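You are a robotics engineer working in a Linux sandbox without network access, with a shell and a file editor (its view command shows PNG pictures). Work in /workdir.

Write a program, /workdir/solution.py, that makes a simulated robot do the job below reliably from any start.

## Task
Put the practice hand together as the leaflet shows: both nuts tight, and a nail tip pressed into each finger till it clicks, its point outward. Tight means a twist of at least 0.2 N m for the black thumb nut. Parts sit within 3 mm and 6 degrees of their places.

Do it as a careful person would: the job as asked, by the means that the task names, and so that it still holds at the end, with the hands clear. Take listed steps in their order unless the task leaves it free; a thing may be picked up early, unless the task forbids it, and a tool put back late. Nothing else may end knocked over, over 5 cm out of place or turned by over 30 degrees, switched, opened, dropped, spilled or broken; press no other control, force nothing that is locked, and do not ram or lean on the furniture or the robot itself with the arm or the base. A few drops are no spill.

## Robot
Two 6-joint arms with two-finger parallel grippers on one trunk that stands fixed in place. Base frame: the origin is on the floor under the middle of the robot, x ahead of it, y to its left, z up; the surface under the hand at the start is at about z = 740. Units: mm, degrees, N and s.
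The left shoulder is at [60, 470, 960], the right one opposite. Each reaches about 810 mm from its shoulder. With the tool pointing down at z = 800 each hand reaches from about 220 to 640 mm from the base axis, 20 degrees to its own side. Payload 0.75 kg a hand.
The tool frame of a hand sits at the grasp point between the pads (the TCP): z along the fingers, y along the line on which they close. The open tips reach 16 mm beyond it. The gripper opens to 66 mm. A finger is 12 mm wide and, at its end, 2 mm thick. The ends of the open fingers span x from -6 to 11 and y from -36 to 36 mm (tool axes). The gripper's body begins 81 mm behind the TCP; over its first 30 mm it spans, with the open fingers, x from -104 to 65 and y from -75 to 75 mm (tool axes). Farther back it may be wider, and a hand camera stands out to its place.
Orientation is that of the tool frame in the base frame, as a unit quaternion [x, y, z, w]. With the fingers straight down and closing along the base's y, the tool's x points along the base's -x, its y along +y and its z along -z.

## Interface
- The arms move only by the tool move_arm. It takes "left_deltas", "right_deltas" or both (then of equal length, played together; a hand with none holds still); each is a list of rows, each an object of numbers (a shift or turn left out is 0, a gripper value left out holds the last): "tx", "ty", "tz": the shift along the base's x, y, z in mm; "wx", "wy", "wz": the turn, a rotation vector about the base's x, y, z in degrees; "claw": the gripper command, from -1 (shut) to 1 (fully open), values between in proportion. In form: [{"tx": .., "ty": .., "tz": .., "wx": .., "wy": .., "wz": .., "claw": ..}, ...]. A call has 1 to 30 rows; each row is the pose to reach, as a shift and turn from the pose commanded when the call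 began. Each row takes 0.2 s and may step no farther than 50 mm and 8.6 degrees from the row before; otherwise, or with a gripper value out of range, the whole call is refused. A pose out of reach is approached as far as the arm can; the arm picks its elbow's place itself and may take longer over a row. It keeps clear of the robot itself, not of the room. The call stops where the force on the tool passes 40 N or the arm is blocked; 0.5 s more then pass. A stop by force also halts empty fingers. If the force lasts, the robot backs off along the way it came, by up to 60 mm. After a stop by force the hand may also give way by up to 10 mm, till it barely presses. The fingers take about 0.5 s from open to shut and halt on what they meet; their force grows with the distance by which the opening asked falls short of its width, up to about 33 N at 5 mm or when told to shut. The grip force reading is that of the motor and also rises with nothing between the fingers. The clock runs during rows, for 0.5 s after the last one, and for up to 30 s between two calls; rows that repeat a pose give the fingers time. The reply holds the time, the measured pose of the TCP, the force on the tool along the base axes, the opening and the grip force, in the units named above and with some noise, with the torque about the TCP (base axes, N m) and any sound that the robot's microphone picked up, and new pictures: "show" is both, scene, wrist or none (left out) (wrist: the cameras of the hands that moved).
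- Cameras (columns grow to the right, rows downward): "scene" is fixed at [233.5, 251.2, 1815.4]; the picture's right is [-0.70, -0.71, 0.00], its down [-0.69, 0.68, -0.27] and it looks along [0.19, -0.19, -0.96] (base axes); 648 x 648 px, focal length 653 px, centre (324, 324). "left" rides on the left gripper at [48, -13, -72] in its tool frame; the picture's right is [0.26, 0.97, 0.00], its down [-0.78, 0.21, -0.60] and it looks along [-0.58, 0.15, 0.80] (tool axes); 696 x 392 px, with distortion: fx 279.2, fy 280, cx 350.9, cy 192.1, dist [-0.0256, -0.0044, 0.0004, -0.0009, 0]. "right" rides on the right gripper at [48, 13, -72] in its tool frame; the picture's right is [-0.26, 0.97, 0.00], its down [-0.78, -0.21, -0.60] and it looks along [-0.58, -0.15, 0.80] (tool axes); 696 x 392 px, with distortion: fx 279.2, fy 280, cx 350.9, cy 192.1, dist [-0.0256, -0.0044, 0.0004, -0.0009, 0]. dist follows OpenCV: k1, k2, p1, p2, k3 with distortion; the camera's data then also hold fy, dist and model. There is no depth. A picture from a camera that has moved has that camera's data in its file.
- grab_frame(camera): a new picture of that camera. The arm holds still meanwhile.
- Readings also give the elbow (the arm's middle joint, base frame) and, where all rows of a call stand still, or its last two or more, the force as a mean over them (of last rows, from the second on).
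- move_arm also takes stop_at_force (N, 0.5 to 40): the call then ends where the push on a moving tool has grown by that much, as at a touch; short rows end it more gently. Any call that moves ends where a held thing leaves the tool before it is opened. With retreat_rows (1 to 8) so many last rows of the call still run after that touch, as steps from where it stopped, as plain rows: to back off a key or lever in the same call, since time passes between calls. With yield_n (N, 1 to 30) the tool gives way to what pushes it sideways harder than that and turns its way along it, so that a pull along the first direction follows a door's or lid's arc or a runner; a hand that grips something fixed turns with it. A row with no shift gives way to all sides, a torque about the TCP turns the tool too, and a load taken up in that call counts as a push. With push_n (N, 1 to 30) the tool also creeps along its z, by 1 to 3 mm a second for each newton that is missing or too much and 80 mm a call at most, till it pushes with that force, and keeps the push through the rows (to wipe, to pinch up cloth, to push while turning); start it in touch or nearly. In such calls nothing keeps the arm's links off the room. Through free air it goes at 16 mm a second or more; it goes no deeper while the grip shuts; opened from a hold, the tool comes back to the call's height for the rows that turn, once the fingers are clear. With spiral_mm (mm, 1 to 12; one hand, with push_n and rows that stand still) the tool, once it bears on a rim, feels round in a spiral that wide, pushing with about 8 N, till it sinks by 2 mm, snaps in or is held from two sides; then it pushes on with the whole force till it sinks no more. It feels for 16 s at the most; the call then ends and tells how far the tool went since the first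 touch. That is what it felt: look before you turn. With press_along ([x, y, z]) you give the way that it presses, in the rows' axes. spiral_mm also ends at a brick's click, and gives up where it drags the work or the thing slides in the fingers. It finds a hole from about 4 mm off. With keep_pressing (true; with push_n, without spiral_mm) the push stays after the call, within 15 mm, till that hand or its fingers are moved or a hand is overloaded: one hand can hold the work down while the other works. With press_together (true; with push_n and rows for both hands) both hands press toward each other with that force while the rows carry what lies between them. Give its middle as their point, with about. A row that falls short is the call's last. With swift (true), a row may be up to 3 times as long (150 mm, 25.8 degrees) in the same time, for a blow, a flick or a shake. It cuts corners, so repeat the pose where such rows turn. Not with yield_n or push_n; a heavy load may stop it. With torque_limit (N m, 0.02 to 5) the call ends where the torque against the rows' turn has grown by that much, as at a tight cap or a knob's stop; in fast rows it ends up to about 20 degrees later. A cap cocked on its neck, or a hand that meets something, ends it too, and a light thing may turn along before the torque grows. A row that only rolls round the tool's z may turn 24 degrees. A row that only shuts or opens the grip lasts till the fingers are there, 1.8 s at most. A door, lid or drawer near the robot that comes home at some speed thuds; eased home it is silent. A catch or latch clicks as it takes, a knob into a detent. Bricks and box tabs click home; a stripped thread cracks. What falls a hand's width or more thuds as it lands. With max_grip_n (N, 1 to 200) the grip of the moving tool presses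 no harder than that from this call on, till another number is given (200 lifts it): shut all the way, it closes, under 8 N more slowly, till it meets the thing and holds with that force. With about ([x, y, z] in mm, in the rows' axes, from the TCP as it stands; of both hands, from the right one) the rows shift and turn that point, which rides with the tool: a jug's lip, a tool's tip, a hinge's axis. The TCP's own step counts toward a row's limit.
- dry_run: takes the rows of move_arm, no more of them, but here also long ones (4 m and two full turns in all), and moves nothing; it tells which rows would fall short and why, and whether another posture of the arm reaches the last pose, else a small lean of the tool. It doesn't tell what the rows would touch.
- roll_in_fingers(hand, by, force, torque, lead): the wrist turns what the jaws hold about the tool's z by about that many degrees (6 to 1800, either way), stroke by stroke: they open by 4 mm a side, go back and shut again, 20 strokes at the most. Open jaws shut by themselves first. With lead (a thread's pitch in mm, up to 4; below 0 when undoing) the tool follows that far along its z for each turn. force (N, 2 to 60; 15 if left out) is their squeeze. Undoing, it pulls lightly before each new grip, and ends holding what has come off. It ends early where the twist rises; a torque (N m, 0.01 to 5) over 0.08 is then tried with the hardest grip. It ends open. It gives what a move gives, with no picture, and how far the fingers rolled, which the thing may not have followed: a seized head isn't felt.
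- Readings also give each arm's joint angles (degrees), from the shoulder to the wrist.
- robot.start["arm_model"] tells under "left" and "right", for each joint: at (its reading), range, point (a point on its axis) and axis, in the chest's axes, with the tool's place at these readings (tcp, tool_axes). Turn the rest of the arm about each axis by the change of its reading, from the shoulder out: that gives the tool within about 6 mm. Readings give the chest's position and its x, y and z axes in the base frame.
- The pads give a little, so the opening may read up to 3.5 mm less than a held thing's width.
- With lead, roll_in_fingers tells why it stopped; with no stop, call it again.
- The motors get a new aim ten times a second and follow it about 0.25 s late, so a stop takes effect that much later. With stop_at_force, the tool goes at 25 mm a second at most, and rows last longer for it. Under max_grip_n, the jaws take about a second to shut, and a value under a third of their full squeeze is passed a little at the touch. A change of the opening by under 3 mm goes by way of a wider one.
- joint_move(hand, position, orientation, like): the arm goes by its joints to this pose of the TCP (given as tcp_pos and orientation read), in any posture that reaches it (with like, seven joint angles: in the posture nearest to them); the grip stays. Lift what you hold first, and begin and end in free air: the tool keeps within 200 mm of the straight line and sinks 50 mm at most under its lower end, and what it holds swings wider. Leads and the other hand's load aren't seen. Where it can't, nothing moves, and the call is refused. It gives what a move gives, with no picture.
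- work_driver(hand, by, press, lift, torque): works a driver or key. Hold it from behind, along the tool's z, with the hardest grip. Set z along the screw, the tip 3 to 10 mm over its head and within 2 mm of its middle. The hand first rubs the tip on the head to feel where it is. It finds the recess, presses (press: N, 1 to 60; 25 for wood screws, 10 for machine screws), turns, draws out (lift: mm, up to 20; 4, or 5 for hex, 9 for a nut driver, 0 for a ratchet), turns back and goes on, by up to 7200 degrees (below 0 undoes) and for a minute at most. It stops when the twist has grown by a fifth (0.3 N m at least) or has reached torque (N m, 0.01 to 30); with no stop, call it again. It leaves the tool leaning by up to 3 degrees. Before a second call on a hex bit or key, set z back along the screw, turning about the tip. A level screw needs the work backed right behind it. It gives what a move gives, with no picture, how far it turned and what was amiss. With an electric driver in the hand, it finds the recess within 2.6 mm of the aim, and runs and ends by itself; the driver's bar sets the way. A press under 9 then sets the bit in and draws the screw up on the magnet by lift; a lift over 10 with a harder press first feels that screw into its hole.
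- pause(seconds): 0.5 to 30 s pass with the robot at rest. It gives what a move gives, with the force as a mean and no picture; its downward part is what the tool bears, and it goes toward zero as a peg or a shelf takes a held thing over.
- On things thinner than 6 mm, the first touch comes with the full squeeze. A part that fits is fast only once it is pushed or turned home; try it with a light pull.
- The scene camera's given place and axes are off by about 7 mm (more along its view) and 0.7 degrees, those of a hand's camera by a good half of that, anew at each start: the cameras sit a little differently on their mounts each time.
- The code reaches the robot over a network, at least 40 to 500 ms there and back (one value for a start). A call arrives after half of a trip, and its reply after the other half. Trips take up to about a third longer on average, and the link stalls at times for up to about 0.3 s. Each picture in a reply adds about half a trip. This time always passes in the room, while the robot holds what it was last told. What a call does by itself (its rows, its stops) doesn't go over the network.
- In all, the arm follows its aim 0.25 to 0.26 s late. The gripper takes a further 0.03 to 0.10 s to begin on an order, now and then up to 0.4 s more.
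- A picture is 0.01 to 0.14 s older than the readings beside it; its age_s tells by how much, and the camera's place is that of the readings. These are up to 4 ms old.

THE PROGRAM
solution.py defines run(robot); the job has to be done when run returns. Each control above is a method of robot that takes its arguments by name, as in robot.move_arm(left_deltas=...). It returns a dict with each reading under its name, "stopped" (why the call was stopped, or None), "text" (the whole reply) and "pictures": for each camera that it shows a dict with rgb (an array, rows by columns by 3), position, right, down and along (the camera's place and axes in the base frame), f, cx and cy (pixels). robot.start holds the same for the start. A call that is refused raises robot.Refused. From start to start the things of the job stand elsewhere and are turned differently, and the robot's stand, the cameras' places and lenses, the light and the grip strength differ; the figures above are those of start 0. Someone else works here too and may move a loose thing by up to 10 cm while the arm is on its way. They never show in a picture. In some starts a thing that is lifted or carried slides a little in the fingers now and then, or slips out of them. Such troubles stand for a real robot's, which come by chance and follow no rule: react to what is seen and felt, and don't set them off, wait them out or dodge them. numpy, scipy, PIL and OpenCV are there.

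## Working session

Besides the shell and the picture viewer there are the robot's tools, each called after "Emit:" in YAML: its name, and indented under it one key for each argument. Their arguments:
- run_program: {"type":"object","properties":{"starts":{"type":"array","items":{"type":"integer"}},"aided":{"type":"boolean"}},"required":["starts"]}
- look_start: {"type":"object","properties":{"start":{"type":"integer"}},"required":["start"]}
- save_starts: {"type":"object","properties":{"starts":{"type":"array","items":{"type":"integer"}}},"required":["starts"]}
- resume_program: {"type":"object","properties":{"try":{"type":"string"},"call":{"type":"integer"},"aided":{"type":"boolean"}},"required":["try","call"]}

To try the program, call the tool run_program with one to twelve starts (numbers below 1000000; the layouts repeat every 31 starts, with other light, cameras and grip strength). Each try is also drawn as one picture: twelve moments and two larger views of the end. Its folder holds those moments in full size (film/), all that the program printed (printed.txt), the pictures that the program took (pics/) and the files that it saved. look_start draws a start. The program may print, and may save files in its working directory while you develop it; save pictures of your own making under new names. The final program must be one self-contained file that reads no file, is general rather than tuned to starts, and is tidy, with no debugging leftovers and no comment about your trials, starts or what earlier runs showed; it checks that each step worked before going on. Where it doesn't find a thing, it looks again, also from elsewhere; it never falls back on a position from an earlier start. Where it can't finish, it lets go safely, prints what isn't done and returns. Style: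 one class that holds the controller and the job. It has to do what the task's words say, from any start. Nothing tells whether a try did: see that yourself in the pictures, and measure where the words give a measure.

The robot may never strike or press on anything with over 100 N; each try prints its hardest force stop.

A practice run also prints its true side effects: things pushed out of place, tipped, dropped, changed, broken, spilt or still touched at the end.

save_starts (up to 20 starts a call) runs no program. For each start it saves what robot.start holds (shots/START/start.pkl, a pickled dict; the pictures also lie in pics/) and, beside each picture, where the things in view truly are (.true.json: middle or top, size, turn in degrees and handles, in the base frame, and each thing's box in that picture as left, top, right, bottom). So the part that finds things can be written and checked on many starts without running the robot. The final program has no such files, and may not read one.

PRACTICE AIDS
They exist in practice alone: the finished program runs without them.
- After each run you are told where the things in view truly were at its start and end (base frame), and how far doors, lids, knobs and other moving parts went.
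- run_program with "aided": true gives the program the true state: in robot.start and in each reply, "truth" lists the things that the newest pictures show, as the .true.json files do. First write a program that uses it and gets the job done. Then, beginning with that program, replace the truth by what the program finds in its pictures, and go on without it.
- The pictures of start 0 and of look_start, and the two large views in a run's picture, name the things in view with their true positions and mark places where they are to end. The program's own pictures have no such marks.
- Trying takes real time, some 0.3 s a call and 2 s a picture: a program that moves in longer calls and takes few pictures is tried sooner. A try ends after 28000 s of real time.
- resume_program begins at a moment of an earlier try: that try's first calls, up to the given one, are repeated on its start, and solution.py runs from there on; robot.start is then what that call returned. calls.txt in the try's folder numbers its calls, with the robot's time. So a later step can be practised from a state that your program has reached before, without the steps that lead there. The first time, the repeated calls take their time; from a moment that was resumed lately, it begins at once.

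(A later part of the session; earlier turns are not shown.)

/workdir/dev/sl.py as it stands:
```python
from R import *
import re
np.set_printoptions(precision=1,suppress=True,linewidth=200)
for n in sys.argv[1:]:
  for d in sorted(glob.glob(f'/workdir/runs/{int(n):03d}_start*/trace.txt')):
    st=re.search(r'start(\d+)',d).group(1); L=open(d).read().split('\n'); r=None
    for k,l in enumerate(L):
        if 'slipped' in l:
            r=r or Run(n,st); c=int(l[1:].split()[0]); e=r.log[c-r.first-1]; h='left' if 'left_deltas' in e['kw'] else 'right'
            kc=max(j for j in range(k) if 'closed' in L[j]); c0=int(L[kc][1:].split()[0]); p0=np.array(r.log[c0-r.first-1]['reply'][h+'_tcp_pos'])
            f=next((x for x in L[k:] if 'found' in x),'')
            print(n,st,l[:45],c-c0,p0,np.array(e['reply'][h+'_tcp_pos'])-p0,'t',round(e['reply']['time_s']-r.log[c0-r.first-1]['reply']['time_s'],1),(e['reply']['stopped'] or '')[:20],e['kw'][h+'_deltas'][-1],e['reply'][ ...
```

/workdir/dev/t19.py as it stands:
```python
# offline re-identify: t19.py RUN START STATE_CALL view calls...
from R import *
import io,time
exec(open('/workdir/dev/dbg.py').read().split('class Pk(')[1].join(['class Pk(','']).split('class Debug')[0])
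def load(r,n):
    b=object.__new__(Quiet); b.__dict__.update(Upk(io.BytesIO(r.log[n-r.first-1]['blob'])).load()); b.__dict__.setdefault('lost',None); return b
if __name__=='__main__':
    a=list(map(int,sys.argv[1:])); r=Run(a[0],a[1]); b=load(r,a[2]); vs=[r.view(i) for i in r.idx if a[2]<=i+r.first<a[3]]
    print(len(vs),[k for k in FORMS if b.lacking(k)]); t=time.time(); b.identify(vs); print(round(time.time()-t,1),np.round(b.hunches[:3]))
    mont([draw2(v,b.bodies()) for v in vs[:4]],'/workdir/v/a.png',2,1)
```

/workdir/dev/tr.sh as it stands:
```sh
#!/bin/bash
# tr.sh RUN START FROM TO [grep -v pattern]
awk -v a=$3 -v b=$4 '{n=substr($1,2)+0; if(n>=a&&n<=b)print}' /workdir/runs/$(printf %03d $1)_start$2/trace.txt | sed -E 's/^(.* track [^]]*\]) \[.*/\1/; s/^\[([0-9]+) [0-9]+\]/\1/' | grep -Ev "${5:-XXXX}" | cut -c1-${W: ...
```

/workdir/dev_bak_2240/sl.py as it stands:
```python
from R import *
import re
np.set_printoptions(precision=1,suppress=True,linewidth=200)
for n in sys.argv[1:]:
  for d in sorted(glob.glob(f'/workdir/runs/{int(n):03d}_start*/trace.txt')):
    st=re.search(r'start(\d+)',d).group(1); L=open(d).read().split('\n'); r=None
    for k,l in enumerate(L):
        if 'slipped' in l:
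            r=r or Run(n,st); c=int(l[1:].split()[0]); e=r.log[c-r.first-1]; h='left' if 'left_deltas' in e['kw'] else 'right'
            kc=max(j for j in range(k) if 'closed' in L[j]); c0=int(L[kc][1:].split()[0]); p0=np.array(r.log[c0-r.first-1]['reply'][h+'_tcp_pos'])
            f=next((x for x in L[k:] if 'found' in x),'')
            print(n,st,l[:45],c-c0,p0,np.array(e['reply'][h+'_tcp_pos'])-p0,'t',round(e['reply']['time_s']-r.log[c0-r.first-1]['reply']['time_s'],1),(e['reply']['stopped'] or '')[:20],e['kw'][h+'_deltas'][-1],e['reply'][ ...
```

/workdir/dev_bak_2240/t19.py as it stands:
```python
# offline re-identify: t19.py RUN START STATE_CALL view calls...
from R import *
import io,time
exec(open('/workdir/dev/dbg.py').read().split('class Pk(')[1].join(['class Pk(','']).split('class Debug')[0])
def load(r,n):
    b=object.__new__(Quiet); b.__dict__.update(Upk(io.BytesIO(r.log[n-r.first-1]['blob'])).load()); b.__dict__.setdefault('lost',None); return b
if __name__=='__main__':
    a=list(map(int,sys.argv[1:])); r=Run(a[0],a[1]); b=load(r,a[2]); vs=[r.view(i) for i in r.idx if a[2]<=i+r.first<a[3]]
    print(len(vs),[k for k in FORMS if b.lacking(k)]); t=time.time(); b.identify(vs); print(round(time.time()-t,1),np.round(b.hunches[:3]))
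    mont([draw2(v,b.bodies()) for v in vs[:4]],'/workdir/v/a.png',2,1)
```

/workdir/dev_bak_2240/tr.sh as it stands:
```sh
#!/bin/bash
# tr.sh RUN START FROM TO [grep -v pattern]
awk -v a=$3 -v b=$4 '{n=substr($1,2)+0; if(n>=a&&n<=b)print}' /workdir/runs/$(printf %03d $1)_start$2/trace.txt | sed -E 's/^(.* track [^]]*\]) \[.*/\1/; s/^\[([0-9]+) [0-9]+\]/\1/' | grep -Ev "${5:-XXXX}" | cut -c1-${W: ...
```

```bash
cd /workdir/dev; cat p3_models.py; cat e15.py e17.py dbg.py res.py mk.sh
```

```text
# ---------------------------------------------------------------- the things and their places
# A part's own frame has its origin in the middle of its underside and x toward the fingertips.

TABLE_TOP, MAT_TOP = 740.0, 746.0
MAT_SIZE, GRID_SIZE, GRID_CELLS = np.array([298.0, 778.5]), np.array([277.2, 757.6]), (14, 38)
TABLE_FRONT, TABLE_BACK, TABLE_SIDE = -200, 215, 640
LEAFLET_FOOT = [(x, y, 0) for x in (205, 400) for y in (-235, 365)]
PLATE_SIZE, PLATE_TOP = np.array([241.7, 179.6]), 12
STUDS, PINS, POST = [(-93, 10), (-27, 10)], [(82, -40), (82, 60)], (-2, -70)
PEGS = [(7, -36, -50), (59, -33, -15), (59, -11, -4.5), (59, 11, 5), (59, 33, 16.5)]
# Length, width and length of the white tang.
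FINGERS = {'thumb': (82.5, 22, 36), 'long finger': (105.5, 19.2, 24), 'medium finger': (93.5, 18.3, 24),
           'short finger': (80.5, 16.2, 24)}


def circle(radius, x=0.0, y=0.0, sides=24):
    angles = np.arange(sides) * 2 * np.pi / sides
    return np.c_[x + radius * np.cos(angles), y + radius * np.sin(angles)]


def oblong(length, width, x=0.0, y=0.0, yaw=0.0):
    corners = np.array([[1, 1], [-1, 1], [-1, -1], [1, -1]]) * [length / 2, width / 2]
    return corners @ rz(yaw)[:2, :2].T + [x, y]


def prism(plan, *heights):
    return np.vstack([np.c_[plan, np.full(len(plan), z)] for z in heights])


def block(length, width, height, bevel):
    return np.vstack([prism(oblong(length, width), bevel, height - bevel),
                      prism(oblong(length - 2 * bevel, width - 2 * bevel), 0, height)])


def hole(plan, height):
    return HOLE, np.vstack([prism(plan, height + 0.02), np.r_[plan.mean(axis=0), height - 0.3]])


def section(x, width, low, high):
    """A finger's cross-section: a box with well rounded corners."""
    ring = circle(1, sides=16) @ rz(11.25)[:2, :2]
    ring = np.sign(ring) * (abs(ring) / ring.max()) ** 0.62
    return np.c_[np.full(16, x), ring * [width / 2, (high - low) / 2] + [0, (high + low) / 2]]


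def finger_shape(length, width, tang):
    root, tip, bed = -length / 2, length / 2, 0.93 * width
    return shape((SKIN, np.vstack([section(root + tang, width, 0, 17.8), section(tip - 24, bed, 0, 14)])),
                 (SKIN, np.vstack([section(tip - 24, bed, 0, 11.2), section(tip - 9, 0.98 * bed, 0, 11.2),
                                   section(tip - 3, 0.78 * bed, 0.4, 11.1), section(tip, 0.38 * bed, 0.8, 11.1)])),
                 (WHITE, prism(oblong(tang + 1, 13.2, root + (tang + 1) / 2), 0, 8.1)),
                 hole(oblong(12.4, 4.3, root + 10), 8.1), hole(oblong(8.2, 3.0, tip - 12.5), 11.2))


def shell_pieces(top, *levels):
    """The outline and holes that both shells share, from (height, inset) levels."""
    wrist, hand = [], []
    for z, inset in levels:
        wrist += [prism(circle(10 - inset, x, y, 12), z) for x in (-59.1, -25) for y in (-18.3, 18.3)]
        hand += [prism(circle(10 - inset, 58.8, y, 12), z) for y in (-36.3, 36.3)]
        hand += [[(x, y - inset * np.sign(y), z) for x, y in
                  ((-31.4, 28.3), (5, 43.7), (17, 46.3), (-30.7, -28.3), (-4.6, -43.3), (5.4, -46.3))]]
    return [(SKIN, np.vstack(wrist)), (SKIN, np.vstack(hand))] + [hole(circle(3.35, x, 0, 12), top) for x in (-47, 19)]


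def nail_shape():
    """The origin is where the peg leaves the shell."""
    half = np.array([[-9.2, 1.2], [-7, 5.6], [-4, 6.9], [3, 7], [9, 6.7], [14, 5.3], [18, 2.7], [19.5, 0.7]])
    plan = np.vstack([half, half * [1, -1]])
    return shape((RED, np.vstack([prism(plan, 0, 2.7), prism(plan * [0.7, 0.3] + [1, 0], 4)])),
                 (RED, prism(oblong(8, 3), -6, 0.5)))


def disc_shape(tint, *tiers):
    """A bored stack of discs, each given as radius, bottom and top."""
    bore = circle(3.3, sides=12)
    return shape(*[(tint, prism(circle(radius), *heights)) for radius, *heights in tiers],
                 hole(bore, tiers[0][2]), (HOLE, -hole(bore, 0)[1]))


MAT = shape((BLUE, prism(oblong(*MAT_SIZE), -6, 0)))
HOLDER = shape((WHITE, prism(oblong(19.3, 10.4, 1.4), -12, -0.1)))
HOLDER_PLACES = [flat(-44.7, -150 - 50 * index, 12, 180) for index in range(5)]
FORMS = {
    'rest': shape((WHITE, block(*PLATE_SIZE, PLATE_TOP, 1.7)), (PURPLE, prism(circle(13.9, *POST), 12, 39)),
                  *[(STEEL, prism(circle(2.95, *place, 12), 12, 75)) for place in STUDS],
                  *[(STEEL, prism(circle(2.95, *place, 12), 12, 23.2)) for place in PINS]),
    'palm': shape(*shell_pieces(18.1, (0, 2.3), (2, 0), (10, 0)), (SKIN, prism(oblong(104.2, 43.2, -13, 2.6), 5, 18.1)),
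                  *[(WHITE, prism(oblong(12, 4, *peg), 10, 16.8)) for peg in PEGS]),
    'dome': shape(*shell_pieces(14, (0, 0.2), (7.5, 0.2), (11, 1.7), (14, 6.7))),
    'bolster': shape((PURPLE, block(135.5, 47.9, 28, 1.4))),
    **{name: finger_shape(*size) for name, size in FINGERS.items()},
    'riser': disc_shape(WHITE, (14.05, 0, 18)),
    'nut': disc_shape(BLACK, (12.75, 4.1, 13), (7.5, 0, 4.5)),
    'nail': nail_shape(),
}
ROUND = ('riser', 'nut')
# The sides on which each kind can lie, the right one first.
SIDES = {kind: [rx(0)] for kind in FORMS}
SIDES.update({kind: [rx(0), rx(90), rx(-90), rx(180)] for kind in FINGERS})
SIDES.update({kind: [rx(0), ry(90)] for kind in ROUND}, nail=[rx(0), ry(22), ry(-40), rx(46), rx(-46), rx(180)])
SYMMETRY = {'riser': 15, 'nut': 15, 'bolster': 180}

# The gripper in its tool frame. A jaw's y counts from the inside of its tip.
TIP = np.array([2.8, 0.0, 16.0])
BLADE = np.array([[x, y, 16] for x in (-1.9, 7.6) for y in (0.15, 2.3)] +
                 [[x, y, -38] for x in (-21.1, 19.6) for y in (5.4, 23.5)])
JAW_BASE = np.vstack([BLADE[4:], [[x, y, z] for x, z in ((25.7, -44.4), (29, -49), (29.4, -55), (23, -70), (-36, -80))
                                  for y in (7.5, 25)]])
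JAWS = [(shape((JAW, BLADE * [1, side, 1])), side) for side in (1, -1)]
JAW_BASES = [(shape((JAW, JAW_BASE * [1, side, 1])), side) for side in (1, -1)]
GRIPPER = shape((JAW, prism(oblong(169, 150, -19.5), -125, -81)), (JAW, prism(oblong(52, 72, 57), -105, -60)))


def jaw_bodies(tool, opening, pieces):
    return [(form, tool @ pose([0, side * opening / 2, 0])) for form, side in pieces]


def gripper_bodies(tool, opening):
    return jaw_bodies(tool, opening, JAWS + JAW_BASES) + [(GRIPPER, tool)]
def run(robot): guarded(robot,lambda b:b.assemble())
def go(self):
    thing=[t for t in self.things if t.kind=='dome'][0]; arm=self.arms[0]
    for x,z,lean in [(-40,1.5,0),(-33,1.5,0),(-27,1.5,0),(-21,1.5,0),(-33,5,0),(-33,4,25),(-48,1.5,0),(-33,4,-25)]:
      try:
        gs=[pose((x,0,z),tool_axes(f,lean,0))@pose(-TIP) for f in (0,180)]
        g=min(gs,key=lambda g:strain(arm,thing.pose@g))
        if strain(arm,thing.pose@g)>10: self.say('NOTE skip',x,z,lean); continue
        move=Record(arm=arm,thing=thing,grip=g,width=61,ignored=[thing])
        if not self.grasp(move): self.grasp(move)
        P=thing.pose; T=arm.tool; out=[x,z,lean,arm.width,carry(inverse(P)@T,TIP).round(1)]
        self.lift(move)
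        def meas():
            s=self.track_held(self.look(arm),arm); out.extend(['|',round(s or 0,2),round(tilt_of(g@thing.local),1),arm.width])
        meas()
        self.glide(arm,shifted(arm.tool,UP*70),6); meas()
        H=arm.tool
        self.travel(arm,shifted(H,[-90,-60,20])@flat(0,0,0,40)); self.travel(arm,H); meas()
        self.call('pause',seconds=10); meas()
        self.say('NOTE',*out)
        move.goal=flat(490,400,746,yaw_of(P))
        self.glide(arm,shifted(move.goal@g,UP*70+40*move.goal[:3,0]),6)
        self.glide(arm,shifted(move.goal@g,UP*1),3); self.release(move); thing.pose=move.goal
        self.track(self.look(arm), thing, (2, 2, 0.5, 0.5, 0.5, 3))
      except RuntimeError as e:
        self.say('NOTE fail',x,z,lean,e); arm.held=None; self.hold(arm,opening=66); self.recover(); thing=self.spares('dome')[0]
def run(robot): guarded(robot,go)


import pickle, time, io, zlib, base64
np.set_printoptions(precision=2,suppress=True,linewidth=250)
RESUME=None
class Proxy:
    def __init__(s,robot,b): s.robot=robot; s.b=b; s.start=robot.start; s.Refused=robot.Refused
    def __getattr__(s,name):
        def f(**kw):
            b=s.b; b.snap()
            r=getattr(s.robot,name)(**kw)
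            b.log.append(dict(control=name,kw={k:(v[-1:]+[len(v)] if 'deltas' in k else v) for k,v in kw.items()},reply={k:v for k,v in r.items() if k!='pictures'},pics=list(r.get('pictures',{})),before=b.state() if r.get('pictures') else None,aims=[getattr(a,'aim',None) for a in b.arms]))
            extra=[l for l in r['text'].split('\n') if not l.startswith(('left_','right_','chest','time_s','left joints','right joints','stopped','truth','picture','stops so')) and l.strip()]
            if extra and name!='grab_frame': b.say('  TEXT',*[e.replace('approached as far as the arm can','') for e in extra])
            return r
        return f
class Pk(pickle.Pickler):
    def persistent_id(s,o):
        if isinstance(o,Record):
            for k,v in FORMS.items():
                if o is v: return k
class Upk(pickle.Unpickler):
    def persistent_load(s,k): return FORMS[k]
class Debug(HandBuilder):
    def __init__(self,robot):
        self.log=[]; self.lines=[]; self.t0=time.time(); self.first=0
        if RESUME:
            self.first,self.st,blob,aims=pickle.loads(zlib.decompress(base64.b85decode(RESUME)))
            self.__dict__.update(Upk(io.BytesIO(blob)).load()); self.robot=Proxy(robot,self)
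            for a in self.arms:
                p=self.st['pictures'][a.name]; a.maps=lens_maps(dict(p,rgb=np.zeros(p['rgb'],np.uint8)))
            for a,m in zip(self.arms,aims): a.aim=m
            self.note(robot.start)
        else:
            self.st={k:v for k,v in robot.start.items() if k!='pictures'}; self.st['pictures']={h:dict(p,rgb=p['rgb'].shape) for h,p in robot.start['pictures'].items()}
            super().__init__(Proxy(robot,self))
    def say(self,*a):
        self.lines.append(f"[{self.first+len(self.log)} {self.reply['time_s']:.0f}] "+' '.join(' '.join(str(x).split()).replace('[ ','[').replace(' ]',']') for x in a))
    def where(self,T): return np.r_[T[:3,3],yaw_of(T),tilt_of(T)].round(1)
    def snap(self):
        if not self.log: return
        if self.log[-1]['pics']: self.log[-1]['after']=self.state()
        maps=[a.maps for a in self.arms]
        for a in self.arms: a.maps=None
        f=io.BytesIO(); Pk(f).dump({k:v for k,v in self.__dict__.items() if k not in('robot','log','lines','t0','first','st','reply','views')})
        for a,m in zip(self.arms,maps): a.maps=m
        self.log[-1]['blob']=f.getvalue()
    def state(self):
        return dict(mat=self.mat,errors=[a.errors.copy() for a in self.arms],gains=[a.gains.copy() for a in self.arms],mounts=[a.mount for a in self.arms],
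            things=[(t.kind,t.pose.copy(),t.spread.copy(),t.step and t.step.name,[a.name for a in self.arms if a.held is t]) for t in self.things])
    def dump(self):
        self.snap()
        if self.log: self.log[-1]['after']=self.state()
        pickle.dump(dict(start=self.st,log=self.log,first=self.first),open('log.pkl','wb')); open('trace.txt','w').write('\n'.join(self.lines)+'\n')
        print('wall',round(time.time()-self.t0),'cpu',round(time.process_time()))
def guarded(robot,f):
    b=Debug(robot)
    try: f(b)
    except Exception:
        import traceback; print(traceback.format_exc()[-600:]); b.lines.append(traceback.format_exc())
    b.dump()
# usage: res.py RUN START CALL  -> appends the saved state to solution.py
import sys,pickle,zlib,base64
sys.path.insert(0,'/workdir/dev')
from L import rundir
d=pickle.load(open(rundir(sys.argv[1],sys.argv[2])+'/log.pkl','rb')); n=int(sys.argv[3])
blob=d['log'][n-d['first']-1]['blob']
open('/workdir/solution.py','a').write('\nRESUME=%r\n'%base64.b85encode(zlib.compress(pickle.dumps((n,d['start'],blob,d['log'][n-d['first']-1]['aims'])))))
#!/bin/bash
cd /workdir; cat dev/p[0-9]*.py dev/dbg.py "$@" > solution.py; python3 -m py_compile solution.py; date
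```

```bash
cd /workdir/dev; cat p1_arm.py | sed -n 1,189p
```

```text
# ---------------------------------------------------------------- the arms

HANDS = ('left', 'right')
SIDE = {'left': 1, 'right': -1}
UPPER_ARM, FOREARM, HAND_LENGTH, ELBOW_CRANK = 305.9, 300.0, 199.7, 11.3
WRIST_REACH, TRUNK_FRONT = 596, 140
JOINT_RANGE = np.array([[-174, 174], [-100, 69.5], [26, 175], [-174, 174], [-100, 125], [-174, 174]])
EASY_RANGE = np.array([[-120, 120], [-60, 68], [30, 150], [-90, 90], [20, 118], [-168, 168]])
OUT_OF_REACH = 50
# Degrees that each joint gives under one N m.
JOINT_GIVE = np.array([0.2, 0.14, 0.12, 0.6, 0.9, 1.0])


def chain(shoulder, joints):
    """Tool pose, joint axes and joint places. Joints 1, 4 and 6 count anticlockwise on both arms."""
    waist = rz(joints[0])
    forearm = waist @ ry(joints[1] + joints[2])
    wrist = forearm @ rz(joints[3])
    tool = wrist @ ry(joints[4]) @ rz(joints[5])
    elbow = shoulder + (waist @ ry(joints[1] + ELBOW_CRANK))[:, 2] * UPPER_ARM
    centre = elbow + forearm[:, 2] * FOREARM
    axes = np.array([UP, waist[:, 1], waist[:, 1], forearm[:, 2], wrist[:, 1], tool[:, 2]])
    places = np.array([shoulder, shoulder, elbow, centre, centre, centre])
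    return pose(centre + tool[:, 2] * HAND_LENGTH, tool), axes, places


def jacobian(shoulder, joints):
    tool, axes, places = chain(shoulder, joints)
    return np.c_[np.cross(axes, tool[:3, 3] - places) * RAD, axes].T


def wrist_centre(shoulder, tool):
    return tool[..., :3, 3] - tool[..., :3, 2] * HAND_LENGTH - shoulder


def joints_for(shoulder, tool):
    """Elbow-up joint angles for tool poses; the arm comes out straight where they are out of reach."""
    x, y, z = np.moveaxis(wrist_centre(shoulder, tool), -1, 0)
    cosine = (x * x + y * y + z * z - UPPER_ARM ** 2 - FOREARM ** 2) / (2 * UPPER_ARM * FOREARM)
    bend = np.arccos(np.clip(cosine, -1, 1))
    lift = np.arctan2(np.hypot(x, y), z) - np.arctan2(FOREARM * np.sin(bend), UPPER_ARM + FOREARM * np.cos(bend))
    waist = np.arctan2(y, x)
    pitch, swing = (lift + bend)[..., None], waist[..., None]
    outward = tool[..., 0, :3] * np.cos(swing) + tool[..., 1, :3] * np.sin(swing)
    sideways = tool[..., 1, :3] * np.cos(swing) - tool[..., 0, :3] * np.sin(swing)
    across = outward * np.cos(pitch) - tool[..., 2, :3] * np.sin(pitch)
    along = outward * np.sin(pitch) + tool[..., 2, :3] * np.cos(pitch)
    return np.stack([waist, lift - ELBOW_CRANK * RAD, bend + ELBOW_CRANK * RAD,
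                     np.arctan2(sideways[..., 2], across[..., 2]), np.arccos(np.clip(along[..., 2], -1, 1)),
                     np.arctan2(along[..., 1], -along[..., 0])], axis=-1) / RAD


def best_joints(shoulder, tool, joints):
    """Joint angles that agree best with the readings of both the tool's pose and the joints."""
    slopes = jacobian(shoulder, joints)
    miss = twist_between(chain(shoulder, joints)[0], tool)
    return joints + np.linalg.solve(slopes.T @ slopes + 2 * np.eye(6), miss @ slopes)


def weight_torques(joints):
    """Rough torques (N m) that the arm's own weight puts on its joints."""
    tool, axes, places = chain(np.zeros(3), joints)
    masses = np.array([places[1:3].mean(axis=0), places[2:4].mean(axis=0), carry(tool, [-10, 0, -115])])
    borne = np.array([[1], [2], [5]]) >= np.arange(6)
    arms = masses[:, None] - places
    return np.array([7.8, 7.4, 8.8]) @ (borne * (arms[..., 0] * axes[:, 1] - arms[..., 1] * axes[:, 0])) / 1000


def push_torques(joints, force):
    """The torques (N m) with which the joints make the tool push with a force."""
    return force @ jacobian(np.zeros(3), joints)[:3] / RAD / 1000


def joint_play(joints):
    """How far friction lets each joint's aim stray either way before the joint follows."""
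    return np.array([0.27, 0.15 + 0.06 * abs(weight_torques(joints)[1]), 0.45, 0.2, 0.1, 0.35])


def joint_lag(joints, ways):
    """How far each joint's aim must lead it when it moves in the given ways (-1 to 1)."""
    return joint_play(joints) * ways - weight_torques(joints) * JOINT_GIVE


# An arm's errors: joint zeros, sag of the bending joints, twist of its base, twist of its camera.
ZEROS, SAG, BASE, MOUNT = slice(0, 6), slice(6, 10), slice(10, 16), slice(16, 22)
ERROR_SIGMAS = np.array([1, 1, 1, 3, 3, 3, 0.04, 0.1, 0.4, 0.4, 15, 15, 6, 0.4, 0.4, 1.5, 5, 5, 6, 0.5, 0.5, 0.5])


def joint_errors(errors, joints):
    return errors[ZEROS] + weight_torques(joints) * np.r_[0, errors[SAG], 0]


def base_error(shoulder, errors):
    return twisted(pose(shoulder), errors[BASE]) @ pose(-shoulder)


def true_tool(shoulder, errors, joints):
    return base_error(shoulder, errors) @ chain(shoulder, joints + joint_errors(errors, joints))[0]


def read_joints(shoulder, errors, tool):
    """The joint readings at which the tool truly has this pose."""
    joints = joints_for(shoulder, inverse(base_error(shoulder, errors)) @ tool)
    return joints - joint_errors(errors, joints)


def trunk_gap(tools):
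    """How far the gripper and the wrist stay ahead of the robot's body."""
    ahead = tools[..., 0, :3]
    rear = np.minimum(ahead @ [-12, 0, -100] - abs(ahead) @ [92, 75, 20], -ahead[..., 2] * HAND_LENGTH - 45)
    return tools[..., 0, 3] + rear - TRUNK_FRONT


def wrist_margin(joints):
    """By how many degrees the tool may still tip outward before the wrist is near flipping over."""
    twist, bend = joints[..., 3] * RAD, joints[..., 4]
    return bend * (np.cos(twist) + 0.4 * abs(np.sin(twist))) - 14


def strain(arm, tools):
    """What it costs an arm to take true tool poses: 0 with ease, about 1 stretched, OUT_OF_REACH or more."""
    tools = inverse(base_error(arm.shoulder, arm.errors)) @ tools
    joints = joints_for(arm.shoulder, tools) - arm.errors[ZEROS]
    wrist = wrist_centre(arm.shoulder, tools)
    reach = norm(wrist, axis=-1)
    barred = (reach > WRIST_REACH - 2) | (trunk_gap(tools) < 8) | (wrist_margin(joints) < 6)
    barred |= ((joints < EASY_RANGE[:, 0]) | (joints > EASY_RANGE[:, 1])).any(axis=-1)
    near_stop = np.interp(abs(joints[..., 5]), (0, 155, 170), (0, 0.2, 1.2)) + np.maximum(joints[..., 1] - 64, 0) / 5
    return (np.maximum(reach - 555, 0) / 30) ** 2 + near_stop + OUT_OF_REACH * barred


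def sweep(arm, start, end):
    """A way between two true tool poses that swings round the shoulder and never overturns the wrist."""
    shoulder, base = arm.shoulder, base_error(arm.shoulder, arm.errors)

    def describe(tool):
        centre = wrist_centre(shoulder, tool)
        local = rz(-bearing(centre)) @ tool[:3, :3] @ DOWN
        lean = unit(np.cross(UP, local[:, 2])) * tilt_of(local)
        roll = -joints_for(shoulder, tool)[5]
        spin = roll + wrap(yaw_of(turn(-lean) @ local) - roll)
        return np.r_[bearing(centre), norm(centre[:2]), tool[2, 3], spin, lean @ rz(spin)]

    first, last = describe(inverse(base) @ start), describe(inverse(base) @ end)

    def at(share):
        waist, radius, height, spin, *lean = first + (last - first) * share
        axes = rz(waist + spin) @ turn(lean) @ DOWN
        rise = height - axes[2, 2] * HAND_LENGTH - shoulder[2]
        radius = min(radius, np.sqrt(WRIST_REACH ** 2 - rise ** 2))
        tool = pose(shoulder + rz(waist) @ [radius, 0, rise] + axes[:, 2] * HAND_LENGTH, axes)
        tipping = max(-wrist_margin(joints_for(shoulder, tool) - arm.errors[ZEROS]), 0)
        tool = twisted(tool, np.r_[0, 0, 0, rz(waist)[:, 1] * tipping])
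        return base @ shifted(tool, [max(-trunk_gap(tool), 0), 0, 0])

    return at


def straight(start, end):
    twist = twist_between(start, end)
    return lambda share: twisted(start, twist * share)


def steps_along(way, stride, swing=7.0):
    """Poses along a way, at most `stride` mm and `swing` degrees apart."""
    rough = [way(share) for share in np.linspace(0, 1, 7)]
    twists = np.array([twist_between(a, b) for a, b in zip(rough, rough[1:])])
    count = int(6 * max(norm(twists[:, :3], axis=1).max() / stride, norm(twists[:, 3:], axis=1).max() / swing)) + 1
    return [way(share) for share in np.linspace(0, 1, count + 1)[1:]]


def tool_axes(heading, lean=0.0, cant=0.0):
    """Tool pointing down with its camera facing `heading`, leant forward and canted sideways."""
    return rz(heading) @ rx(cant) @ ry(-lean) @ DOWN


def camera_mount(arm, errors):
    return twisted(arm.mount, errors[MOUNT])


def camera_slopes(arm, errors, joints):
    """The hand camera's true pose, and its twist for a unit change of each of the arm's errors."""
    base = base_error(arm.shoulder, errors)
    tool, axes, places = chain(arm.shoulder, joints + joint_errors(errors, joints))
    camera = base @ tool @ camera_mount(arm, errors)
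    axes = axes @ base[:3, :3].T
    by_joint = np.c_[np.cross(axes, camera[:3, 3] - carry(base, places)) * RAD, axes].T
    by_sag = (by_joint * weight_torques(joints))[:, 1:5]
    return camera, np.c_[by_joint, by_sag, lever(camera[:3, 3] - arm.shoulder), both(base @ tool)]
```

```bash
cd /workdir/dev; python3 sl.py 19 24 26 28 2>&1 | cut -c1-170 | tail -32; python3 t33.py 26 28 2>&1 | cut -c1-150 | tail -70
```

```text
19 23 [282 474] TROUBLE the medium finger slipped o 1 [ 550.1 -286.1  766.3] [ 1.6  1.  20.1] t 1.8  6 0.0  medium finger 0.97 [538.8 -262.6 745.2 118.8 0.1]
19 54 [514 814] TROUBLE the nail slipped out of the 1 [ 416.  -279.9  776.7] [ 2.6 -1.   6. ] t 1.2 stopped in row 3 (ri 6 0.0  nail 0.99 [408.2 -282.9 758. 179.4 0.]
26 11 [181 364] TROUBLE the riser slipped out of th 1 [529.9 486.2 763.8] [ 0.3  0.  17.9] t 2.2 stopped in row 6 (le 6 0.0  riser 0.93 [541.6 500.2 743.5 1.8 0.9]
26 11 [353 633] TROUBLE the long finger slipped out 2 [ 634.8 -378.6  761.4] [-41.5  41.3  76.4] t 4.3 stopped in row 9 (ri 30 0.0  long finger 0.97 [623.9 -351.7 743.6 1
26 12 [222 414] TROUBLE the bolster slipped out of  1 [405.6 321.9 769.8] [-0.5  0.1 19.9] t 2.7 stopped in row 6 (le 6 0.0  bolster 0.98 [397.2 329.7 745.2 44.2 1.1]
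26 12 [583 983] TROUBLE the dome slipped out of the 2 [564.8 194.4 767.3] [-28.1 -35.7  97.9] t 4.6 stopped in row 11 (l 19 0.0 
26 13 [253 538] TROUBLE the thumb slipped out of th 2 [ 567.6 -141.8  764.7] [-116.2  147.8   90.7] t 5.5 stopped in row 13 (r 18 0.0  thumb 0.95 [547. -41.3 745.9 -116.2
26 13 [313 681] TROUBLE the medium finger slipped o 2 [ 552.  -479.1  759.5] [ 8.  90.2 67.4] t 4.6 stopped in row 8 (ri 23 0.0  medium finger 0.97 [527.3 -455.7 757.6 -1
26 38 [373 618] TROUBLE the dome slipped out of the 2 [603.2 376.8 767.2] [-234.7 -254.8   90.6] t 6.5 stopped in row 19 (l 19 0.0 
26 38 [594 1108] TROUBLE the dome slipped out of th 4 [348.3 147.2 833.2] [-11.1 104.  -40.9] t 12.8 stopped in row 18 (l 18 0.0  dome 0.88 [303.6 265.2 745.6 172.3 6.]
28 20 [378 667] TROUBLE the thumb slipped out of th 1 [ 627.9 -304.3  761.3] [-0.8 -0.3 17.7] t 1.8  6 0.0  thumb 0.97 [643. -275.2 741.6 96.4 2.4]
28 20 [397 710] TROUBLE the thumb slipped out of th 2 [ 629.7 -304.4  762.8] [ -56.1 -105.1   49.4] t 5.2 stopped in row 14 (r 20 0.0  thumb 0.98 [593.7 -355.6 747.4 135.
0 28:26:1015 rin1 [ 0.4 -0.1  6.3] [0 0 0] [ 0.7 -0.2] [5.5 4.5 4.2 4.1 4. ]
0 28:27:1156 rin1 [-0.8  0.2  5.6] [0 0 0] [ 1.1 -0.9] [ 0.  -0.5 -0.6 -0.6 -0.7]
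0 28:27:1416 rin1 [-0.4  0.3  6.2] [0 0 0] [ 0.4 -0.1] [4.  3.9 3.6 3.4 3.4]
0 26:46:947 rin1 [-0.7  0.3  6.9] [0 0 0] [-0.3  0.1] [5.8 4. ]
0 28:27:917 mid1 [-1.   0.4  6.3] [0 0 0] [ 1.4 -0.7] [ 4.9  3.4  1.2  0.9 -0.4]
0 26:10:670 ind1 [-0.6  0.5  5.9] [0 0 0] [0.3 0.1] [4.5 3.2 3.3 3.2 3.1 2.9 2.9]
0 26:10:773 rin1 [-1.3  0.6  6.7] [0 0 0] [ 2.2 -0.4] [4.1 2.9 3.  2.8 2.6 2.5 2.3]
0 28:26:1028 rin2 [-0.7  0.6  6.1] [0 0 0] [0.5 0.4] [4.8 4.5 4.1 4.1 4. ]
0 28:27:1432 rin2 [0.1 0.6 5.9] [0 0 0] [ 1.1 -0.9] [3.5 3.  2.7 2.6 2.5]
0 28:27:979 mid1 [-0.6  0.7  6.3] [0 0 0] [-0.4  0.6] [6.  4.1 2.7 1.1 0.2]
0 28:27:1175 rin2 [-1.2  0.8  6.2] [0 0 0] [ 2.8 -2.6] [ 1.5  0.1 -0.1 -0.1 -0.2]
1 28:18:1164 thu1 [-1.4 -1.8  5.4] [-1  1  0] [0.3 1.9] [4.7 3.8 2.9 0. ]
1 26:46:870 thu1 [-1.1 -1.1  6.5] [0 0 0] [0.6 1.8] [ 4.7  3.9  2.4 -0.6]
1 26:10:644 thu1 [-0.2 -0.6  6.7] [0 0 0] [-0.2 -0.5] [4.1 3.3 0.8]
1 26:6:713 thu1 [-1.5 -0.6  5.9] [0 0 0] [0.6 0.4] [4.  3.6 2.8 0.2]
1 28:26:941 thu1 [-1.6 -0.5  6.7] [0 0 0] [0.5 0.9] [ 5.   4.2  2.7 -0.7]
1 28:17:1275 thu1 [-0.1 -0.4  6.8] [0 0 0] [0.9 0.1] [5.1 3.7 2.6 0.5]
1 28:27:868 thu1 [-1.1 -0.4  7.2] [0 0 0] [1.5 0.5] [5.8 5.  4.  2.4 0.2]
1 28:26:966 ind1 [-1.1 -0.2  5.9] [0 0 0] [0.7 0.1] [ 4.9  4.2  2.3 -0.3]
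1 28:18:1189 ind1 [-1.1 -0.2  5.8] [0 0 0] [ 0.8 -0.6] [ 4.8  3.7  1.8 -1.4]
1 26:10:708 ind1 [-0.4 -0.2  5.7] [0 0 0] [ 0.7 -0. ] [ 2.9  2.4  1.8 -0.1 -2.2]
1 28:17:1298 ind1 [-1.  -0.1  6.9] [0 0 0] [ 0.  -0.2] [ 4.7  3.3  1.9 -0.8]
1 28:27:1017 mid1 [-0.1  0.   6.1] [0 0 0] [0.1 0.3] [ 5.6  4.4  2.7 -0.8]
1 28:27:892 ind1 [-0.2  0.1  6.6] [0 0 0] [0.4 0.4] [5.8 4.8 3.1 0.9]
1 28:26:990 mid1 [-1.6  0.1  6.3] [0 0 0] [ 0.5 -0.1] [5.2 4.3 2.9 1.1]
1 26:10:747 mid1 [-1.1  0.2  5.8] [0 0 0] [0.6 0.1] [ 4.3  3.8  1.8 -1.9]
1 26:6:793 rin1 [-0.9  0.2  6.7] [0 0 0] [ 0.7 -0.9] [ 4.8  4.3  2.  -0.8]
1 28:17:1322 mid1 [-1.1  0.3  6.9] [0 0 0] [ 0.7 -0.1] [ 5.6  4.6  3.  -0.1]
1 28:26:1067 lit1 [-0.7  0.3  6.1] [ 0  0 -1] [-0.4  0.6] [ 5.2  4.   2.9 -0.3]
1 26:6:738 ind1 [-0.3  0.3  6.5] [0 0 0] [-0.   0.5] [4.9 4.4 3.  0.8]
1 28:18:1267 lit1 [-0.2  0.3  6.3] [0 0 0] [-0.   0.6] [ 4.1  3.5 -0.7]
1 28:18:1212 mid1 [-0.9  0.3  7.1] [0 0 0] [-0.3 -0.1] [ 5.8  4.3  2.1 -1. ]
1 26:46:921 mid1 [-0.5  0.4  6.7] [0 0 0] [-0.4  0.2] [5.7 4.1 2.3 1.1]
1 28:18:1243 rin1 [-0.4  0.4  6.1] [0 0 0] [0.6 0. ] [ 4.9  4.7  3.1 -0.2]
1 26:46:959 rin2 [-0.8  0.5  6.4] [0 0 0] [ 0.7 -0.3] [ 4.7  4.5  2.6 -0.2]
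1 26:46:896 ind1 [-1.2  0.6  6.9] [0 0 0] [0.2 0.3] [5.9 4.9 2.4 1.4]
1 26:6:765 mid1 [-0.2  0.7  6.5] [0 0 0] [-0.3  0.9] [6.1 4.9 3.4 0.9]
1 28:17:1345 rin1 [-0.9  0.7  7.3] [0 0 0] [ 1.2 -1.2] [5.4 4.4 3.2 0.5]
1 26:46:986 lit1 [-0.4  0.8  6.5] [0 0 0] [0.2 0.1] [ 5.3  4.4  2.6 -0.3]
1 28:17:1370 lit1 [-0.4  0.9  6.7] [0 0 0] [ 0.  -0.2] [ 3.4  2.4 -0.6]
1 26:6:820 lit1 [-0.2  1.4  6.5] [0 0 0] [ 0.8 -0.4] [5.1 3.7 0.5]
```

```bash
cd /workdir/dev; cat t34.py; cat sh.py | head -40; W=170 bash tr.sh 28 26 1005 1052 | head -50
```

```text
from t19 import *
ims=[];lab=[]
for a in sys.argv[1:]:
    n,st,c=a.split(':'); r=Run(n,st); v=r.at(int(c)); b=load(r,int(c)); step=next(s for s in b.steps if not s.part); S=b.seat_of(step); p=project(v,S[:3,3])[0]
    ims.append(draw2(v,r.things(v.i),4,(int(p[0])-60,int(p[1])-50,120,130),1.6)); lab.append(a)
mont(ims,'/workdir/v/a.png',4,1,lab)
# sh.py RUN START:CALL,CALL ... [box=x0,y0,x1,y1] [scale=2] [cols=3] [plain=1]
from R import *
o=dict(a.split('=') for a in sys.argv[2:] if '=' in a); ims=[]; lab=[]
box=tuple(map(int,o['box'].split(','))) if 'box' in o else None
for a in sys.argv[2:]:
    if '=' in a: continue
    st,ns=a.split(':'); r=Run(sys.argv[1],st)
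    for n in map(int,ns.split(',')):
        v=r.at(n); ims.append(draw2(v,[] if 'plain' in o else r.things(v.i,o.get('when','after')),float(o.get('scale',1)),box,float(o.get('gamma',1)))); lab.append(f'{st}:{n}')
mont(ims,'/workdir/v/a.png',int(o.get('cols',2)),1,lab)
1005 approach [2.6 0.6 -7.] [0.4 0.6 -2.3] [-0.5 -0.2 -1.1] [-0.4 -0.3 -0.6] [-0.1 0.3 0.]
1006 closed 12.9 27.6 [0.41 -0.81 0.2 -0.2 0.02 0.2]
1009 track nail 0.93 71 [0.09 0.16 -0.14 0.03 -0.28 0.21]
1009 track rest 0.86 62 [-0.69 -0.06 -0.07 0. -0.03 0.05]
1009 track medium finger 0.87 92 [-1.88 0.42 0.08 0.01 0.04 0.06]
1014 approach [1.8 -0.8 -6.] [1. 0. -3.1] [0.8 -0.3 -1.4] [0.6 0. 0.3] [0.1 0.1 -0.]
1015 enter [-0.29 -0.43 6.33] [-4.2 -4.5 1.4]
1016 press 3 [-0.29 -0.43 6.33] -> [-0.5 -0.62 5.51] [0.7 1.7 2.7] 12.9
1017 press 7 [-0.5 -0.62 5.51] -> [-0.52 -0.83 4.54] [0.2 -0.8 5.9] 12.9
1018 press 12 [-0.52 -0.83 4.54] -> [-0.31 -0.71 4.24] [-1.6 -2.2 11.] 12.9
1019 press 16 [-0.31 -0.71 4.24] -> [-0.32 -0.74 4.14] [-0.2 -0.4 13.4] 12.9
1020 press 20 [-0.32 -0.74 4.14] -> [-0.51 -0.63 4.02] [0.2 -0.4 16.9] 12.9
1023 track nail 0.94 71 [-0.01 0.05 -0.17 -0.02 -0.28 0.16]
1023 track rest 0.91 63 [0.15 -0.28 -0.04 -0.05 -0.03 -0.02]
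1023 track medium finger 0.89 94 [0.2 -0.14 -0.01 0. 0.03 0.61]
1027 approach [3. -0.5 -8.2] [1.7 -0.6 -2.1] [-0. 0.2 0.2] [-0. 0.1 -0.1]
1028 enter [0.74 0.41 6.1] [-3.5 -5.2 1.]
1029 press 3 [0.74 0.41 6.1] -> [0.11 -0.66 4.84] [0. -0.4 2.4] 12.9
1030 press 7 [0.11 -0.66 4.84] -> [-0.2 -0.97 4.45] [0.2 0.7 5.4] 12.9
1031 press 12 [-0.2 -0.97 4.45] -> [-0.36 -0.62 4.11] [0.5 2.1 12.9] 12.9
1032 press 16 [-0.36 -0.62 4.11] -> [-0.78 -0.97 4.14] [-1. -1.1 11.8] 12.9
1033 press 20 [-0.78 -0.97 4.14] -> [-0.68 -0.75 4.03] [-2.6 -2.7 13.6] 12.9
1036 track nail 0.94 71 [0.03 0.04 -0.1 0.21 -0.44 0.06]
1036 track rest 0.9 64 [0.08 0.25 0.13 -0.05 -0.04 -0.04]
1036 track medium finger 0.89 103 [0.87 -0.21 -0.21 0.03 -0.03 0.69]
1041 approach [3.5 -0.5 -7.3] [1.3 -0.4 -2.3] [0.6 -0.4 -0.8] [-0.2 -0.3 -0.8] [0.1 0.2 -0.2]
1042 enter [1.09 1.13 5.38] [-4.4 -4.6 2.6]
1043 press 3 [1.09 1.13 5.38] -> [-0.26 -0.3 4.53] [1.1 2.5 3.8] 12.9
1044 press 7 [-0.26 -0.3 4.53] -> [-0.47 -0.32 3.93] [-0.7 -0.1 7.3] 12.9
1045 press 12 [-0.47 -0.32 3.93] -> [-0.38 -0.08 2.43] [1. 3.1 7.4] 12.9
1046 TEXT heard: snap
1046 press 16 [-0.38 -0.08 2.43] -> [-0.22 -0.2 -1.14] [1. 1.8 9.6] 12.9
1046 seated [-0.22 -0.2 -1.14]
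1050 MOVE nail of the little finger 0.1 right [0.8 0. 0.5] [0. 0. 180.] [397. -87.4 796.1 -95.3 0.8] 
1052 track nail 0.98 87 [0.42 0.07 -0.45 0.06 0.46 0.43]
```

```bash
cd /workdir/dev; python3 t34.py 28:26:1009 28:26:1023 28:26:1036 28:26:1061 28:26:984 28:18:1237 28:17:1339 28:27:1150 2>&1 | tail -3
```

```text
(no output)
```

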